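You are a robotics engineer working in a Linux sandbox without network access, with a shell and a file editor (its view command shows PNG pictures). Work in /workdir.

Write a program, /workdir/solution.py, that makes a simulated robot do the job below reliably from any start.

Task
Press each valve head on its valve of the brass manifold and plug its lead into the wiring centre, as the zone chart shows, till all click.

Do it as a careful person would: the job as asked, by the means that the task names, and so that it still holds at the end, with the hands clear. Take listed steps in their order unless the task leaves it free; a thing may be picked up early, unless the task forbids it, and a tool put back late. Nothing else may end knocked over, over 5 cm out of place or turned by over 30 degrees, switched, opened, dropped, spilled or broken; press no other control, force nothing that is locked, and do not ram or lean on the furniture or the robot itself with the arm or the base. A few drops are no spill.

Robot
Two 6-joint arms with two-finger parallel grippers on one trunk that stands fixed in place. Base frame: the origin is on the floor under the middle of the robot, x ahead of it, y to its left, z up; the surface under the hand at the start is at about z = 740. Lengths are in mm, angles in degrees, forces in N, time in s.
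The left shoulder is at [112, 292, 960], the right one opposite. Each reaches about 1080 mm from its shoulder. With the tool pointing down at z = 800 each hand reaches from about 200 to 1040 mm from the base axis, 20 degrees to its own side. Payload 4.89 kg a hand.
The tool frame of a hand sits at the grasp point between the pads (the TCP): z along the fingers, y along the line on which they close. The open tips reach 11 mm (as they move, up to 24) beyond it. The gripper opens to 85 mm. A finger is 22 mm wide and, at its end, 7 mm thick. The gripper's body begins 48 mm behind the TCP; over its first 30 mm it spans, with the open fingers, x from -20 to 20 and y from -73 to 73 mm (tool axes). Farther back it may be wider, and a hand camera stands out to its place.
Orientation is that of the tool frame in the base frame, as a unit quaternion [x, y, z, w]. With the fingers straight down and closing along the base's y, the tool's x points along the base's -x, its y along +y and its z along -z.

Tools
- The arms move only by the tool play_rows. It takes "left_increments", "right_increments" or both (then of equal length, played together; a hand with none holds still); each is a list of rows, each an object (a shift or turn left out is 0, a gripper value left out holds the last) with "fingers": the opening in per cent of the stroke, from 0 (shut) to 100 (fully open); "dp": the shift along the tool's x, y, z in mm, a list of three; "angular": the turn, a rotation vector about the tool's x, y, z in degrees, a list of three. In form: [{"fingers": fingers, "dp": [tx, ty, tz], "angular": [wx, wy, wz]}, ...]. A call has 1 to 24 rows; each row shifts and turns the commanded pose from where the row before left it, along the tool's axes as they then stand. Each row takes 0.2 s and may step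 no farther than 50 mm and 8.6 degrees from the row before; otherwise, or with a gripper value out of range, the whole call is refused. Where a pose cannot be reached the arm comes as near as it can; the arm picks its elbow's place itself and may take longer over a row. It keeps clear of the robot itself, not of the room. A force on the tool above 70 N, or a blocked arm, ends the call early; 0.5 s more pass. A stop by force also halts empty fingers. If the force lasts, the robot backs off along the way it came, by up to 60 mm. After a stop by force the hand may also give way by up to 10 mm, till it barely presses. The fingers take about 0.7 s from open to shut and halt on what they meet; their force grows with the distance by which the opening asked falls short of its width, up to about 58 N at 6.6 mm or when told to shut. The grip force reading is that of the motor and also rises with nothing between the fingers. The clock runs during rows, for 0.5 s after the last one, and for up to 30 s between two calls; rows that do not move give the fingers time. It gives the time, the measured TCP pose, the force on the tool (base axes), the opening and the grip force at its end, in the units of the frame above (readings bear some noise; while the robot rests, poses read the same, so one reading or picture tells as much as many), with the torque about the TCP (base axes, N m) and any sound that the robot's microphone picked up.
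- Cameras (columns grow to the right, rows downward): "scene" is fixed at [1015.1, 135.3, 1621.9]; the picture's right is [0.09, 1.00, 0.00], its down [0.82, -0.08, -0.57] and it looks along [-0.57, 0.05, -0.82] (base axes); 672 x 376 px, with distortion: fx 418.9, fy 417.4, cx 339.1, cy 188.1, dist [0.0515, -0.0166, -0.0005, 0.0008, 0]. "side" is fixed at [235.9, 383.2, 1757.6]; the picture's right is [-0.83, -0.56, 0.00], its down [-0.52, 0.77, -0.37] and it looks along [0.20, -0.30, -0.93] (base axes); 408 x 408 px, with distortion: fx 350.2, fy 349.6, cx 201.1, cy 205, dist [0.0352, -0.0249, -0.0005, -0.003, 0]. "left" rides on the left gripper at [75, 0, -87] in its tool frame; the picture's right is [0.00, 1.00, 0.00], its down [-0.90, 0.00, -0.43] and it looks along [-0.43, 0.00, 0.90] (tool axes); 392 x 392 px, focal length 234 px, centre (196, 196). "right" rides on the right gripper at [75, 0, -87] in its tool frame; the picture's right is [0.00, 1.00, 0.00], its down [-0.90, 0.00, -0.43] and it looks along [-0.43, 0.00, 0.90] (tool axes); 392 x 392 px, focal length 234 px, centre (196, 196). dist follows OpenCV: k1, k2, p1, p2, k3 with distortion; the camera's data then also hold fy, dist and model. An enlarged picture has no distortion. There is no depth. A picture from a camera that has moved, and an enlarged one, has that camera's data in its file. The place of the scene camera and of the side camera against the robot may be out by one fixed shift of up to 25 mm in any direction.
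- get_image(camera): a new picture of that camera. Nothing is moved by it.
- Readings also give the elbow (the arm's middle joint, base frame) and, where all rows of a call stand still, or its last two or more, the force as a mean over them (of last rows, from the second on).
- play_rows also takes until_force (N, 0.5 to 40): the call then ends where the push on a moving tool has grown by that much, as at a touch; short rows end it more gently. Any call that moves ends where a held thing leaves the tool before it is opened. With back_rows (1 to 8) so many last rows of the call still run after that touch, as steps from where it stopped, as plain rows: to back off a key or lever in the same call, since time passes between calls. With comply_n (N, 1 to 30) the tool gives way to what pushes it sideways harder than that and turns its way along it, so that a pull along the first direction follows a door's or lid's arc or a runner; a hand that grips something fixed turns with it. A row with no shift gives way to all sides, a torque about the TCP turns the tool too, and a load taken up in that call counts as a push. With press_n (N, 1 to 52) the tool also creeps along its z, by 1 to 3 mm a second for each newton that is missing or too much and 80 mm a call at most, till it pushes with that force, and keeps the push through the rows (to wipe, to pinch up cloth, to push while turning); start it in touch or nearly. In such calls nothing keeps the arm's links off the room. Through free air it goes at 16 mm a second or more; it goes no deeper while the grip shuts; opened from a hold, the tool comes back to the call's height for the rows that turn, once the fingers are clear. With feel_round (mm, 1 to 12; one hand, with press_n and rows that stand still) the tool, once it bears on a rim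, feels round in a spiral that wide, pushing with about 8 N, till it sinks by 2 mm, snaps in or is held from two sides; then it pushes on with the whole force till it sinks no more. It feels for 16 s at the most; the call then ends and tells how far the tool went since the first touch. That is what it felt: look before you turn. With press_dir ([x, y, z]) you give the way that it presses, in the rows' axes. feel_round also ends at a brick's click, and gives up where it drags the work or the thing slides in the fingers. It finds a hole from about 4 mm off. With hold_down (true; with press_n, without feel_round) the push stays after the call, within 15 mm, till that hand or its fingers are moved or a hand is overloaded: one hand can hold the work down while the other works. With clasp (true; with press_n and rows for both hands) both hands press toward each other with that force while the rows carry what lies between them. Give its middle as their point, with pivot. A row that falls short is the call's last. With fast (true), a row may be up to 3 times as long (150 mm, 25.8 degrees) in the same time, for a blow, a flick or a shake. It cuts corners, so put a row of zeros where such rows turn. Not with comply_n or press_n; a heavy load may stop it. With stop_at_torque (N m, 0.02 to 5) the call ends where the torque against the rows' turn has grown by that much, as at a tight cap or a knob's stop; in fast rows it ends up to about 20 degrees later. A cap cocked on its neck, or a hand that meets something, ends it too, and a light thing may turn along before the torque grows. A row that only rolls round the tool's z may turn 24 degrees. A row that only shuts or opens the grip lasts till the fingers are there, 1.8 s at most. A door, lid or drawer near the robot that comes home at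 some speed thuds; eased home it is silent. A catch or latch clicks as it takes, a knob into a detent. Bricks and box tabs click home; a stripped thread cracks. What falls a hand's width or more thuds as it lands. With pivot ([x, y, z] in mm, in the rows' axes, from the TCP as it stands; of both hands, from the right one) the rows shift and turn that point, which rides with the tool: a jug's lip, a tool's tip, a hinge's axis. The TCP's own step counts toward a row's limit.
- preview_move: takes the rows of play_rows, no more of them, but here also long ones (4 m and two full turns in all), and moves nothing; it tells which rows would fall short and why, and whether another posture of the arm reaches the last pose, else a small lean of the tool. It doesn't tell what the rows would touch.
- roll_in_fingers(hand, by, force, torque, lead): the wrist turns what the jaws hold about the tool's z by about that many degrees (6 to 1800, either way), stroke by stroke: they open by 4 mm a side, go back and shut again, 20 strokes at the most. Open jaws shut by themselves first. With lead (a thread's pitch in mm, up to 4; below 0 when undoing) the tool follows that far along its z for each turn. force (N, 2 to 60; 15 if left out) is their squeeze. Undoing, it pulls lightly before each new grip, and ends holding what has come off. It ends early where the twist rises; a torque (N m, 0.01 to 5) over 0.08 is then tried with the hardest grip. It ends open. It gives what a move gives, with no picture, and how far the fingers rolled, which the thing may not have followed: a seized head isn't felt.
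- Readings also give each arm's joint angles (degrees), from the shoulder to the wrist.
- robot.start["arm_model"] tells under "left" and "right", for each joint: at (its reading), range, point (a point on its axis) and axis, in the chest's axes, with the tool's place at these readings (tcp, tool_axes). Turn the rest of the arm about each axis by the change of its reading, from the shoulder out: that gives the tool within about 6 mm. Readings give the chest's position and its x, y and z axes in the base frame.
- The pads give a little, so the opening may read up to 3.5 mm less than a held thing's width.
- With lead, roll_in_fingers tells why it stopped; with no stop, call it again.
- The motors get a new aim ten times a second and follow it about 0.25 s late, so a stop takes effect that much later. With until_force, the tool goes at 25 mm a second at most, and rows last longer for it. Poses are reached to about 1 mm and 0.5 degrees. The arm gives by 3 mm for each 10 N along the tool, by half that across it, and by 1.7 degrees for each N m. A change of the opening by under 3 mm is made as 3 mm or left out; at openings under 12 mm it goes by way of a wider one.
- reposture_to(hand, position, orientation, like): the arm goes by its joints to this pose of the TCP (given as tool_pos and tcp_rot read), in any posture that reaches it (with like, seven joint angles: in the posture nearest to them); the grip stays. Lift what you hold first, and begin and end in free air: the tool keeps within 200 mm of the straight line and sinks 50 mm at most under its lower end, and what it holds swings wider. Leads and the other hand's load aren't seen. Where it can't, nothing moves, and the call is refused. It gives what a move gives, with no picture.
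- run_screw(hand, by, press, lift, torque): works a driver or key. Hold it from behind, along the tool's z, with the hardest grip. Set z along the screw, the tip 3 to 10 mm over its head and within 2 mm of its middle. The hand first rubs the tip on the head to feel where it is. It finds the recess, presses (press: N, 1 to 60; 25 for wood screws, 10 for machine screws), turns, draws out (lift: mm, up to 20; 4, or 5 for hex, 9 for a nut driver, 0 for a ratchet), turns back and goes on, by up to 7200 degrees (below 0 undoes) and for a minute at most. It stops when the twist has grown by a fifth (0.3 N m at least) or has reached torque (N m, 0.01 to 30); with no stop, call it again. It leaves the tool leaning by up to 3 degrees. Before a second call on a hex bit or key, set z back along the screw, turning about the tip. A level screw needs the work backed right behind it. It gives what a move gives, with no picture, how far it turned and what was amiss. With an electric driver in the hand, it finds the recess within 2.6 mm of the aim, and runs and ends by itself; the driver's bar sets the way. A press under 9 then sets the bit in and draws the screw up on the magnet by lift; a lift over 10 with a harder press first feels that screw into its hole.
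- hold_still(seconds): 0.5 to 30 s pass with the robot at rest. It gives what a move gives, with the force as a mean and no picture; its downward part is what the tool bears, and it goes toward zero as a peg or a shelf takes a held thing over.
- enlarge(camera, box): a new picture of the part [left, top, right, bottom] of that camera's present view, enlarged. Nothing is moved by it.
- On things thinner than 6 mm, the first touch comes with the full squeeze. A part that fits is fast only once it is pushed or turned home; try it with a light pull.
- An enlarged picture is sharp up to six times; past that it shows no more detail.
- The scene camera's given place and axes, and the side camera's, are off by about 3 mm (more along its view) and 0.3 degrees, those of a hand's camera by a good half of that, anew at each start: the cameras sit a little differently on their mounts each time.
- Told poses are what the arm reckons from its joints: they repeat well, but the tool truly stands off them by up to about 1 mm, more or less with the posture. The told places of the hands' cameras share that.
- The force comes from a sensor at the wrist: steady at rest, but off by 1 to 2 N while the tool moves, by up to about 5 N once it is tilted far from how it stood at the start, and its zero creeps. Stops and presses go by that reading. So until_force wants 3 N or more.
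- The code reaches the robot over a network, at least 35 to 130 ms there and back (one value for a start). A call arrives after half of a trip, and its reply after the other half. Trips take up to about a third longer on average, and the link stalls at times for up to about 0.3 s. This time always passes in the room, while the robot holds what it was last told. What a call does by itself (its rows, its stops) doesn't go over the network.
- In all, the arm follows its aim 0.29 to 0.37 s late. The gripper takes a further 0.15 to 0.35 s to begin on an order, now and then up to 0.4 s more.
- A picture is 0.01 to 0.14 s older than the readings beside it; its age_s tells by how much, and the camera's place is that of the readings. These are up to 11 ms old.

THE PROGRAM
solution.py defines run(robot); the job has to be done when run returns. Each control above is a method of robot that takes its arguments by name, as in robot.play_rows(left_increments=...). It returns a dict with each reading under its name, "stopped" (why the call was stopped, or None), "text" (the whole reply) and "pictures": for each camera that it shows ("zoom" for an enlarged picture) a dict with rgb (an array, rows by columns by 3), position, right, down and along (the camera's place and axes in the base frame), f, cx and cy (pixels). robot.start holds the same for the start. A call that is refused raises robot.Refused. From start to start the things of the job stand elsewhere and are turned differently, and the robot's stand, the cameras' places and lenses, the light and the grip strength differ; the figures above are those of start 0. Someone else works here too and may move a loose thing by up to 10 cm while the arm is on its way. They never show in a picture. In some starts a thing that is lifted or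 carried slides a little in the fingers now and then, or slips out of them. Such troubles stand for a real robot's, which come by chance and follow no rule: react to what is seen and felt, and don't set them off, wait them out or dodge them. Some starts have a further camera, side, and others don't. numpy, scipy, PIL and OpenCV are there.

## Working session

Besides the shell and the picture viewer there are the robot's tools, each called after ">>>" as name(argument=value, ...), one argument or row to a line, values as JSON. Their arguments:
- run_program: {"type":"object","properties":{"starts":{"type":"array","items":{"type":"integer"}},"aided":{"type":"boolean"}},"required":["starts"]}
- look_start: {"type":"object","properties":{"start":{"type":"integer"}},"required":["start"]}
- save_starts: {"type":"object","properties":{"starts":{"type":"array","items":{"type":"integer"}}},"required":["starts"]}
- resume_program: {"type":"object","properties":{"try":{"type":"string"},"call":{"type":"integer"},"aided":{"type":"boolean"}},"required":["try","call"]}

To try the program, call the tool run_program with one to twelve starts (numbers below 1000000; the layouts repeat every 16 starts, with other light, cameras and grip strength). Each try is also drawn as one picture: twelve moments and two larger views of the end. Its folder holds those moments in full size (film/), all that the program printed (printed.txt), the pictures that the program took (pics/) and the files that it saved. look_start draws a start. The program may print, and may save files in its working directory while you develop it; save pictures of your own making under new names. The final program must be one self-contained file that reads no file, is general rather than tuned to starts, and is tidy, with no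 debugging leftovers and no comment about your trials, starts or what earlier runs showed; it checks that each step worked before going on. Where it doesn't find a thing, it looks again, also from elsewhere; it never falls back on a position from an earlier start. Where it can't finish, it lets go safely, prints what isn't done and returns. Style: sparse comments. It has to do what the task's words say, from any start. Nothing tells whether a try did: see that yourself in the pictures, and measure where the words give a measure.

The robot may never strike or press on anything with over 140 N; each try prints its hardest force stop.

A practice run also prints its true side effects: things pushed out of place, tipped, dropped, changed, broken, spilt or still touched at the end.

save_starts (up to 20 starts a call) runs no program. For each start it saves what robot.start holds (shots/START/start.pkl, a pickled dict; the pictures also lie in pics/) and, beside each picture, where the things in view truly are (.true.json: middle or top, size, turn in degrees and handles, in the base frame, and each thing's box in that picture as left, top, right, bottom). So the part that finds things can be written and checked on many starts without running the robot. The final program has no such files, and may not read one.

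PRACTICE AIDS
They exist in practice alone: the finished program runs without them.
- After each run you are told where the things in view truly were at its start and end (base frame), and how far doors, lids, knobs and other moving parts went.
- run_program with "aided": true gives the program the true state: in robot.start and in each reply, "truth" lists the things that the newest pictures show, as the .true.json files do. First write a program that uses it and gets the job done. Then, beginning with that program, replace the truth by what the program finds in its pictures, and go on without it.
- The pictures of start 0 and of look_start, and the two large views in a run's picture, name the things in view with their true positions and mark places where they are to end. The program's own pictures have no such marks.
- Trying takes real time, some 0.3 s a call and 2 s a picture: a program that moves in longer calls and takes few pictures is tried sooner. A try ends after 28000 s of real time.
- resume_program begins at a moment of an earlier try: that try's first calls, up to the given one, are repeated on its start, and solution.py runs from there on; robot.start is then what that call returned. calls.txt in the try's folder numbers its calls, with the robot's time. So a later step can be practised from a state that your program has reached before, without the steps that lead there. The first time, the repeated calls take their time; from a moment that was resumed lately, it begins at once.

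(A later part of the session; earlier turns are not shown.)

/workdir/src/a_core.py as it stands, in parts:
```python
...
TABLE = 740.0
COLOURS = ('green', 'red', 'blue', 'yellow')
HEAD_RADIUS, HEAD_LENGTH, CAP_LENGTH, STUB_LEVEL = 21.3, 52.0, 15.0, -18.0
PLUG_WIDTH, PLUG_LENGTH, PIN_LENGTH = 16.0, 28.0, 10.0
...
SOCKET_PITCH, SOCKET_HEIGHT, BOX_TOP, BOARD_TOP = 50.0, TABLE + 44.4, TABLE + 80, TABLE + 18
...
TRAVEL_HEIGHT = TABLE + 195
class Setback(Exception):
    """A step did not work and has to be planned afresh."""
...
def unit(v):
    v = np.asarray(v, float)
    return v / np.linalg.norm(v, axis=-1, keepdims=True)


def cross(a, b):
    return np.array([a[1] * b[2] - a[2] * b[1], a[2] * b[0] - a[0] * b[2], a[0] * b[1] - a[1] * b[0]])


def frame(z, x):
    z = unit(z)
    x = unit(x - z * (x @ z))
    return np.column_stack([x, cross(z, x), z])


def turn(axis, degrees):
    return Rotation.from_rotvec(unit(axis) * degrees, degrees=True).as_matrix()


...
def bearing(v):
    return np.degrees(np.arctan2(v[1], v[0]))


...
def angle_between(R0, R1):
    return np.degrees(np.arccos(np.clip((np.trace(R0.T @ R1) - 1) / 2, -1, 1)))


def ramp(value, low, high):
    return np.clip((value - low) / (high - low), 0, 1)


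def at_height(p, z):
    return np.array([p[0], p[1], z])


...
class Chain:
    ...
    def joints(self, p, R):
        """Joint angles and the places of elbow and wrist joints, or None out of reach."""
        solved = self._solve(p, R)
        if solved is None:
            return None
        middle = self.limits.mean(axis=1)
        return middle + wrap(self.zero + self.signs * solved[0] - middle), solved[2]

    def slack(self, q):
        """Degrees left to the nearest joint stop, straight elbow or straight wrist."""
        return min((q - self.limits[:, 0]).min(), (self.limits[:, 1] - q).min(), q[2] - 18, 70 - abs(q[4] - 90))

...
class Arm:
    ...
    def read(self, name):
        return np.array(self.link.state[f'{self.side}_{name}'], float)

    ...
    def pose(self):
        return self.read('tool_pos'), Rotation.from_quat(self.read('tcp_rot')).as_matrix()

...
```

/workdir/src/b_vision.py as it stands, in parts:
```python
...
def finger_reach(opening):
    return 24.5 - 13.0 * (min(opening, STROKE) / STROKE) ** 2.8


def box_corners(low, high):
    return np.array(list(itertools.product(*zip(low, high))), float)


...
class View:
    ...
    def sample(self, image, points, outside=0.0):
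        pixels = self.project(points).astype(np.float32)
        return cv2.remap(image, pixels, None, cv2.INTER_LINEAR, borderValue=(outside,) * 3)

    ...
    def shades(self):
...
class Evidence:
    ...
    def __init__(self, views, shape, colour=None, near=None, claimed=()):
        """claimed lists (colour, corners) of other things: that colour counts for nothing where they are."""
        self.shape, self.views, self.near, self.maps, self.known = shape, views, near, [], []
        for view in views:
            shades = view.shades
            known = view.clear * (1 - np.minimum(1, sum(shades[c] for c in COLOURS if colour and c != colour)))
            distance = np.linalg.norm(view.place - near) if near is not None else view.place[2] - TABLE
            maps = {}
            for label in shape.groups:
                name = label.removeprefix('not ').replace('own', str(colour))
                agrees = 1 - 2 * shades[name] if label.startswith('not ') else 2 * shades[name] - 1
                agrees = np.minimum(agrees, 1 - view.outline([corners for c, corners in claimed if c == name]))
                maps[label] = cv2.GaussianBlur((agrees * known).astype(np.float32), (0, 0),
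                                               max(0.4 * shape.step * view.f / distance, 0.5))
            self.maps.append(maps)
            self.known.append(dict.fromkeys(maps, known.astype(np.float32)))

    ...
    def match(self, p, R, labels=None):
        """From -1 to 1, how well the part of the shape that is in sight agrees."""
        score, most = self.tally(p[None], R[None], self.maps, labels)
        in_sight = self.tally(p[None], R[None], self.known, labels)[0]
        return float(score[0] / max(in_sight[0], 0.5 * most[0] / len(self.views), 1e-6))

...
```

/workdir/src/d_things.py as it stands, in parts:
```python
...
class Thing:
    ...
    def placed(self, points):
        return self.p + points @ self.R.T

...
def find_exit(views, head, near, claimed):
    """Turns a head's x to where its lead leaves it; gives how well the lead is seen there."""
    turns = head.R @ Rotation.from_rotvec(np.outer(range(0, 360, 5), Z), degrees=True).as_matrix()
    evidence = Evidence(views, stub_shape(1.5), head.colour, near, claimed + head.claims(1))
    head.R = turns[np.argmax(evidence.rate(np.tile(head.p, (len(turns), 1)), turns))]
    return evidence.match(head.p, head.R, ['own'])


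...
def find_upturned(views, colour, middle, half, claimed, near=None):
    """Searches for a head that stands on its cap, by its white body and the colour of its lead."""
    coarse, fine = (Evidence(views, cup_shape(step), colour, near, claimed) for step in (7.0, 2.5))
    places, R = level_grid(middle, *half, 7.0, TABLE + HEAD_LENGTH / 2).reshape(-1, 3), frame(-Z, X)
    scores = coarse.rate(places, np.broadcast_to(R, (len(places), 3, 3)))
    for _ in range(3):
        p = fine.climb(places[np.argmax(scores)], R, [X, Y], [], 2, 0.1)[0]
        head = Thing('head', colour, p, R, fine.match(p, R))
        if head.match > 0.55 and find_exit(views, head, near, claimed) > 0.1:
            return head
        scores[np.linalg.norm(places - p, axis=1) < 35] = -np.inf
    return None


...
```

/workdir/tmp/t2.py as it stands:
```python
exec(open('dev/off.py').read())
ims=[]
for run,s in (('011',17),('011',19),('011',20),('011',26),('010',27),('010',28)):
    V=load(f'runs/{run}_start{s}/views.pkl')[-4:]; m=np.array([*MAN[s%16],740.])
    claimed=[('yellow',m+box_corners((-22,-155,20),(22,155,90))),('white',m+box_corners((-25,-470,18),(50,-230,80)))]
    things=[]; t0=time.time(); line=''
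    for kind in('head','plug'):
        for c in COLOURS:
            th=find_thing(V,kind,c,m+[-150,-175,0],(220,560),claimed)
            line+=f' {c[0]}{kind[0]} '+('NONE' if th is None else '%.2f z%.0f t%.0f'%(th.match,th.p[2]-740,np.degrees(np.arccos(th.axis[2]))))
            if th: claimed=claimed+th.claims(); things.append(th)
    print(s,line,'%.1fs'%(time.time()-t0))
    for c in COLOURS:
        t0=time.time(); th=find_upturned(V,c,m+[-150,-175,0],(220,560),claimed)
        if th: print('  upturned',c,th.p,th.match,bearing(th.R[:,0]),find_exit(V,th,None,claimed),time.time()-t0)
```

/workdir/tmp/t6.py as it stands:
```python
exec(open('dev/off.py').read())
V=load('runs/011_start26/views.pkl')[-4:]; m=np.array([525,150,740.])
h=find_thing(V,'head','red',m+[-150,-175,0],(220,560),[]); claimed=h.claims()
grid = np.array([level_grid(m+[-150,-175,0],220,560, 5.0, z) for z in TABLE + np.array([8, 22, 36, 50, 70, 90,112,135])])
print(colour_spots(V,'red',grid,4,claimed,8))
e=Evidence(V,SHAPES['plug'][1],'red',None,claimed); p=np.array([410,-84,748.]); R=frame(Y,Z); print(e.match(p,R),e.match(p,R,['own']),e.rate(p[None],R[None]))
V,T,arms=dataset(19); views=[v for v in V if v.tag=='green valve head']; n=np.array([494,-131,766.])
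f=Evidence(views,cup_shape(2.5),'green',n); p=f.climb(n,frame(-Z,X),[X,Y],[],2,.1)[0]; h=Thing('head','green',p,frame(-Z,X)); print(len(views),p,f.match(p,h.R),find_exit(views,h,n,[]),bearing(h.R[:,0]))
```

```bash
cd /workdir; python3 - <<'E'
s=open('src/d_things.py').read()
s=s.replace('''    """Turns a head's x to where its lead leaves it; gives how well the lead is seen there."""''','''    """Turns a head's x to where its lead leaves it; gives the share of the views that show the lead there."""''')
s=s.replace('''    return evidence.match(head.p, head.R, ['own'])
''','''    start = head.placed(box_corners((HEAD_RADIUS + 11, -1, STUB_LEVEL - 1), (HEAD_RADIUS + 13, 1, STUB_LEVEL + 2)))
    return np.mean([view.sample(view.shades[head.colour], start[None]).max() for view in views])
''')
s=s.replace("near, claimed) > 0.1:","near, claimed) > 0.2:")
open('src/d_things.py','w').write(s)
s=open('src/b_vision.py').read()
s=s.replace('''            known = view.clear * (1 - np.minimum(1, sum(shades[c] for c in COLOURS if colour and c != colour)))
''','''            known = view.clear
            if colour:
                others = np.minimum(1, sum(shades[c] for c in COLOURS if c != colour))
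                fringe = cv2.dilate(others, np.ones((2 * round(view.f / 234) + 1,) * 2))
                known = known * np.maximum(1 - fringe, shades[colour])
''')
open('src/b_vision.py','w').write(s)
E
python3 tmp/t6.py; python3 tmp/t2.py
cat > src/e_plan.py <<'E'
# ---------------------------------------------------------------- planning

def obstacle(points, along=X, rounding=0.0):
    """An upright block about some points: its middle, axes, half sizes, corner radius and top."""
    axes = turn(Z, bearing(along))[:2, :2]
    flat = points[:, :2] @ axes
    low, high = flat.min(axis=0), flat.max(axis=0)
    return axes @ (low + high) / 2, axes, (high - low) / 2, rounding * (high - low).min() / 2, points[:, 2].max()


def clearance(points, radii, obstacles):
    """For each set of spheres, the least gap to the obstacles, counted up to 30 mm."""
    least = np.full(len(points), 30.0)
    for middle, axes, half, rounding, top in obstacles:
        outside = np.abs((points[..., :2] - middle) @ axes) - (half - rounding)
        flat = np.hypot(*np.maximum(outside, 0).T).T + np.minimum(outside.max(axis=-1), 0) - rounding
        over = points[..., 2] - top
        gaps = np.hypot(np.maximum(flat, 0), np.maximum(over, 0)) + np.minimum(np.maximum(flat, over), 0)
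        least = np.minimum(least, (gaps - radii).min(axis=1))
    return least


def gripper_spheres(opening):
    """The gripper and its wrist as spheres (x, y, z, radius) in the tool frame."""
    tip, half = finger_reach(opening), opening / 2
    finger = [(x, half + y, tip - z, 0) for x in (-11, 0, 11) for y, z in ((0, 0), (7, 0), (13, 4), (13, 18), (13, 34))]
    finger += [(x, half + y, tip - z, 5) for x in (-17, 0, 17) for y, z in ((4, 47), (17, 47), (31, 48), (31, 70))]
    body = [(0, 0, -68, 26), (82, 0, -100, 27), (55, 0, -105, 24), (-42, 0, -103, 30)]
    body += [(0, 0, z, 46) for z in (-110, -150, -190)] + [(0, 0, -242, 62)]
    return np.array(finger + [(x, -y, z, r) for x, y, z, r in finger] + body, float)


def head_grasps(head):
    """Grasps as (TCP, axes, width, what they allow, cost)."""
    axis = head.axis
    top = Z if abs(axis[2]) < 0.8 else X
    for spin in range(0, 360, 15):
        out = turn(axis, spin) @ frame(axis, top)[:, 0]
        yield head.p + axis * 19, frame(-axis, out), 2 * HEAD_RADIUS, ('fit', 'stand'), 0
        for side in (1, -1):
            R = frame(-out, side * cross(axis, out))
            yield head.p + out * 11, R, HEAD_LENGTH, ('lay',), 15
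            for pitch, offset in itertools.product((30, 40, 50, 60, 70, 90, 110, 135), (9, 14, 3)):
                z = -turn(cross(axis, out), pitch) @ axis
                grip = head.p + axis * (offset if pitch <= 90 else 9 - offset)
                cost = abs(pitch - 52) / 4 + abs(offset - 9) / 2 if pitch <= 70 else abs(offset - 9) / 2
                yield (grip - z * 11, frame(z, side * cross(cross(axis, out), z)), 2 * HEAD_RADIUS,
                       ('stand', 'lay') if pitch <= 70 else ('lay',), cost)


def plug_grasps(plug):
    for out in (plug.R[:, 0], plug.R[:, 1], -plug.R[:, 0], -plug.R[:, 1]):
        for lean, side, depth in itertools.product((12, 20, 30, 42, 0, -15, -30, -45), (1, -1), (5.5, 2.5)):
            z = turn(cross(plug.axis, out), lean) @ -out
            sine, cosine = abs(np.sin(np.radians(lean))), np.cos(np.radians(lean))
            beyond = (depth - 11 * sine) / cosine
            p = plug.p - plug.axis * (1.5 if lean > 0 else 0) - z * (finger_reach(PLUG_WIDTH) - beyond)
            yield (p, frame(z, side * cross(cross(plug.axis, out), z)), PLUG_WIDTH,
                   ('fit', 'lay') if lean > 0 else ('lay',), abs(lean - 12) / 3 + (5.5 - depth) + 8 * (side < 0))


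class Plan:
    """One pick and place: the arm, its pose and opening for the grasp, and where the thing is to go."""

    def __init__(self, arm, thing, grasp, opening, width, purpose, goal, cost):
        self.arm, self.thing, self.grasp, self.opening, self.width = arm, thing, grasp, opening, width
        self.purpose, self.goal, self.cost = purpose, goal, cost


def within(pose, thing_pose):
    """A thing's pose in the frame of a tool."""
    return pose[1].T @ (thing_pose[0] - pose[0]), pose[1].T @ thing_pose[1]


def holding(hold, thing_pose):
    """The tool pose that brings a thing, held so, to a pose."""
    R = thing_pose[1] @ hold[1].T
    return thing_pose[0] - R @ hold[0], R


class Planner:
    """Chooses grasps and places that keep the hand clear of all that is on the bench."""

    def __init__(self, bench, things, leads, tried):
        self.bench, self.things, self.leads, self.tried = bench, things, leads, tried

    def obstacles(self, without=None):
        found = list(self.bench.obstacles)
        for thing in self.things.values():
            if without is None or thing.name != without.name:
                found += thing.obstacles()
        return found

    def hand_costs(self, poses, opening, obstacles, least=1.5):
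        """How near the gripper comes to things in each pose, as a cost; infinite where it would touch."""
        spheres = gripper_spheres(opening)
        places, turns = (np.array(part) for part in zip(*poses))
        points = places[:, None] + spheres[:, :3] @ turns.transpose(0, 2, 1)
        gap = clearance(points, spheres[:, 3], obstacles)
        free = (gap > least) & ((points[..., 2] - spheres[:, 3]).min(axis=1) > TABLE + 1.5)
        return np.where(free, 30 * ramp(gap, 9, 1.5) ** 2 + 4 * ramp(gap, 30, 9), np.inf)

    def arm_cost(self, arm, p, R):
        """How awkward a pose is for an arm, there and at the height that it travels at."""
        cost = 0.0
        for place in (p, at_height(p, max(p[2], TRAVEL_HEIGHT))):
            solved = arm.chain.joints(place, R)
            if solved is None or arm.chain.slack(solved[0]) < 3:
                return np.inf
            elbow, *wrist = solved[1]
            links = np.array([*wrist, (2 * wrist[0] + elbow) / 3, (wrist[0] + 2 * elbow) / 3])
            hand = place + np.array([[0, 0, -60], [0, 0, -150], [0, 0, -242], [70, 0, -100]]) @ R.T
            gap = min(clearance(links[None], 65, self.bench.obstacles)[0], links[:, 2].min() - 65 - BOX_TOP,
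                      clearance(np.vstack([links[:3], hand])[None], 70, ROBOT)[0])
            if gap < 0:
                return np.inf
            cost = max(cost, 20 * ramp(arm.chain.slack(solved[0]), 22, 3) + 15 * ramp(gap, 30, 0))
        return cost

    def grasps(self, thing, leads):
        """The grasps for which there is room, cheapest first."""
        options = [grasp for grasp in (head_grasps if thing.kind == 'head' else plug_grasps)(thing) if grasp[1][2, 2] < -0.45]
        obstacles, found = self.obstacles(thing), []
        for width, (gap, extra) in itertools.product({grasp[2] for grasp in options}, ((9, 0), (4.5, 6))):
            batch, opening = [grasp for grasp in options if grasp[2] == width], width + 2 * gap
            costs = np.max([self.hand_costs([(p - R[:, 2] * back, R) for p, R, *_ in batch], span, obstacles)
                            for back, span in ((0, width), (0, opening), (HOVER / 2, opening), (HOVER, opening))], axis=0)
            for (p, R, _, purposes, cost), crowding in zip(batch, costs):
                if np.isfinite(crowding):
                    x, y, z = np.abs((leads - p) @ R + [0, 0, 20]).T
                    in_way = (x < 13) & (y > width / 2 - 6) & (y < opening / 2 + 14) & (z < finger_reach(width) + 20)
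                    pinched = in_way & (y < opening / 2 + 3)
                    cost += crowding + extra + 60 * ramp(pinched.sum(), 0, 25) + 15 * ramp(in_way.sum(), 0, 40)
                    cost += 40 * abs(R[2, 1]) + 25 * sum(np.linalg.norm(p - q) < 12 and angle_between(R, S) < 14
                                                        for q, S in self.tried)
                    found.append((cost, (p, R), opening, width, purposes))
        return sorted(found, key=lambda grasp: grasp[0])

    def homes(self, thing):
        """The poses in which a thing can be fitted, with their costs."""
        p, R = self.bench.home(thing.kind, thing.colour)
        if thing.kind == 'plug':
            return [((p, R @ turn(Z, roll)), 0) for roll in (0, 90, 180, 270)]
        return [((p, R @ turn(Z, spin)), abs(spin) / 3) for spin in (0, 15, -15, 25, -30)]

    def places(self, thing, hold, upright):
        """Poses on a bare part of the bench, with their costs."""
        axis = hold[1][:, 2]
        up = axis if upright else unit(axis * axis[2] - Z)
        level = frame(up, Y if abs(up[1]) < 0.7 else X).T @ hold[1]
        height = HEAD_LENGTH / 2 if upright else HEAD_RADIUS if thing.kind == 'head' else PLUG_WIDTH / 2
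        spots, (manifold, box) = self.bench.spots + Z * height, (self.bench.manifold[0], self.bench.box[0])
        bare = self.leads.distance(spots, thing)
        room = clearance(spots[:, None], 0, [(m, a, half - 45, r, top) for m, a, half, r, top in []] + self.obstacles(thing))
        costs = (45 * ramp(bare, 32, 18) + 60 * ramp(self.room(spots, thing), 75, 35)
                 + np.linalg.norm((spots - thing.p)[:, :2], axis=1) / 12
                 + np.linalg.norm((spots - self.bench.home(thing.kind, thing.colour)[0])[:, :2], axis=1) / 25
                 + 25 * ramp(spots[:, 0] - self.bench.edge, 130, 60))
        found = []
        for _ in range(8):
            best = np.argmin(costs)
            for yaw in range(0, 360, 20):
                R = turn(Z, yaw) @ level
                swing = abs(bearing(R[:, 2])) if thing.kind == 'plug' else angle_between(R, thing.R)
                found.append(((spots[best], R), costs[best] + swing / 6))
            costs[np.linalg.norm(spots - spots[best], axis=1) < 45] = np.inf
        return found

    def room(self, spots, thing):
        """The level distance from each spot to the nearest obstacle."""
        return np.min([np.hypot(*np.maximum(np.abs((spots[:, :2] - middle) @ axes) - half, 0).T)
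                       for middle, axes, half, _, _ in self.obstacles(thing)], axis=0)

    def best_goal(self, arm, thing, grasp, width, purpose):
        hold = within(grasp, (thing.p, thing.R))
        goals = self.homes(thing) if purpose == 'fit' else self.places(thing, hold, purpose == 'stand')
        poses, obstacles = [holding(hold, goal) for goal, _ in goals], self.obstacles(thing)
        costs = np.array([cost for _, cost in goals]) + np.max(
            [self.hand_costs([(p - R[:, 2] * back, R) for p, R in poses], width + RELEASE, obstacles, least=0.5)
             for back in (0, HOVER)], axis=0)
        roll = arm.chain.joints(*grasp)[0][5]
        best = (np.inf, None)
        for k in np.argsort(costs)[:40]:
            if costs[k] < best[0]:
                cost = costs[k] + self.arm_cost(arm, *poses[k])
                if cost < best[0]:
                    cost += 40 * ramp(abs(arm.chain.joints(*poses[k])[0][5] - roll), 140, 300)
                    best = min(best, (cost, goals[k][0]), key=lambda option: option[0])
        return best

    def plan(self, thing, arms, leads=np.zeros((0, 3))):
        """The best way to fit a thing, or else to bring it into a pose from which it can be fitted."""
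        grasps, plans = self.grasps(thing, leads), []
        for purpose, detour in (('fit', 0), ('stand', 70), ('lay', 170 if thing.kind == 'head' else 70)):
            for arm in arms:
                if plans and min(plan.cost for plan in plans) < detour:
                    break
                usable = ((cost + self.arm_cost(arm, *grasp), grasp, opening, width)
                          for cost, grasp, opening, width, purposes in grasps if purpose in purposes)
                usable = sorted(itertools.islice((option for option in usable if np.isfinite(option[0])), 40),
                                key=lambda option: option[0])
                for cost, grasp, opening, width in usable[:24 if purpose == 'fit' else 6]:
                    further, goal = self.best_goal(arm, thing, grasp, width, purpose)
                    if goal is not None:
                        plans.append(Plan(arm, thing, grasp, opening, width, purpose, goal, detour + cost + further))
        if not plans:
            raise Setback(f'there is no room to grasp the {thing.name}')
        return min(plans, key=lambda plan: plan.cost)
E
```

```text
[array([ 405., -150.,  748.]), array([415., -75., 748.]), array([ 340., -335.,  762.]), array([ 355., -220.,  748.]), array([ 340., -355.,  748.]), array([ 340., -320.,  776.]), array([ 365., -190.,  748.]), array([ 350., -370.,  748.])]
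0.16814685660624895 0.16138084454749885 [64.4]
2 [ 494.1 -130.8  766. ] 0.8202693477703431 1.0 -150.0
17  gh 0.74 z21 t90 rh 0.82 z21 t90 bh 0.82 z21 t90 yh 0.90 z26 t0 gp 0.69 z8 t90 rp 0.74 z8 t90 bp 0.79 z8 t90 yp 0.78 z8 t90 6.0s
19  gh NONE rh 0.87 z21 t90 bh 0.86 z21 t90 yh 0.86 z21 t90 gp 0.68 z8 t90 rp 0.76 z8 t90 bp 0.78 z8 t90 yp 0.73 z10 t85 5.4s
  upturned green [ 491.9 -131.8  766. ] 0.8136026397484953 -150.0 0.7497704 0.3310990333557129
20  gh 0.66 z26 t0 rh 0.71 z21 t90 bh 0.59 z21 t90 yh 0.75 z21 t90 gp 0.59 z8 t90 rp 0.75 z8 t90 bp 0.72 z8 t90 yp 0.70 z8 t90 5.4s
26  gh 0.72 z21 t90 rh 0.80 z21 t90 bh 0.72 z21 t90 yh 0.84 z21 t90 gp 0.79 z8 t90 rp 0.52 z8 t90 bp 0.78 z8 t90 yp 0.75 z9 t84 5.7s
27  gh 0.68 z21 t90 rh 0.72 z21 t90 bh 0.73 z21 t90 yh 0.79 z21 t90 gp 0.67 z8 t90 rp 0.75 z9 t91 bp 0.52 z8 t90 yp 0.75 z7 t92 5.8s
28  gh 0.54 z21 t90 rh 0.72 z21 t90 bh 0.61 z21 t90 yh 0.71 z21 t90 gp 0.55 z8 t90 rp 0.71 z11 t92 bp 0.77 z12 t84 yp 0.68 z10 t93 5.4s
```

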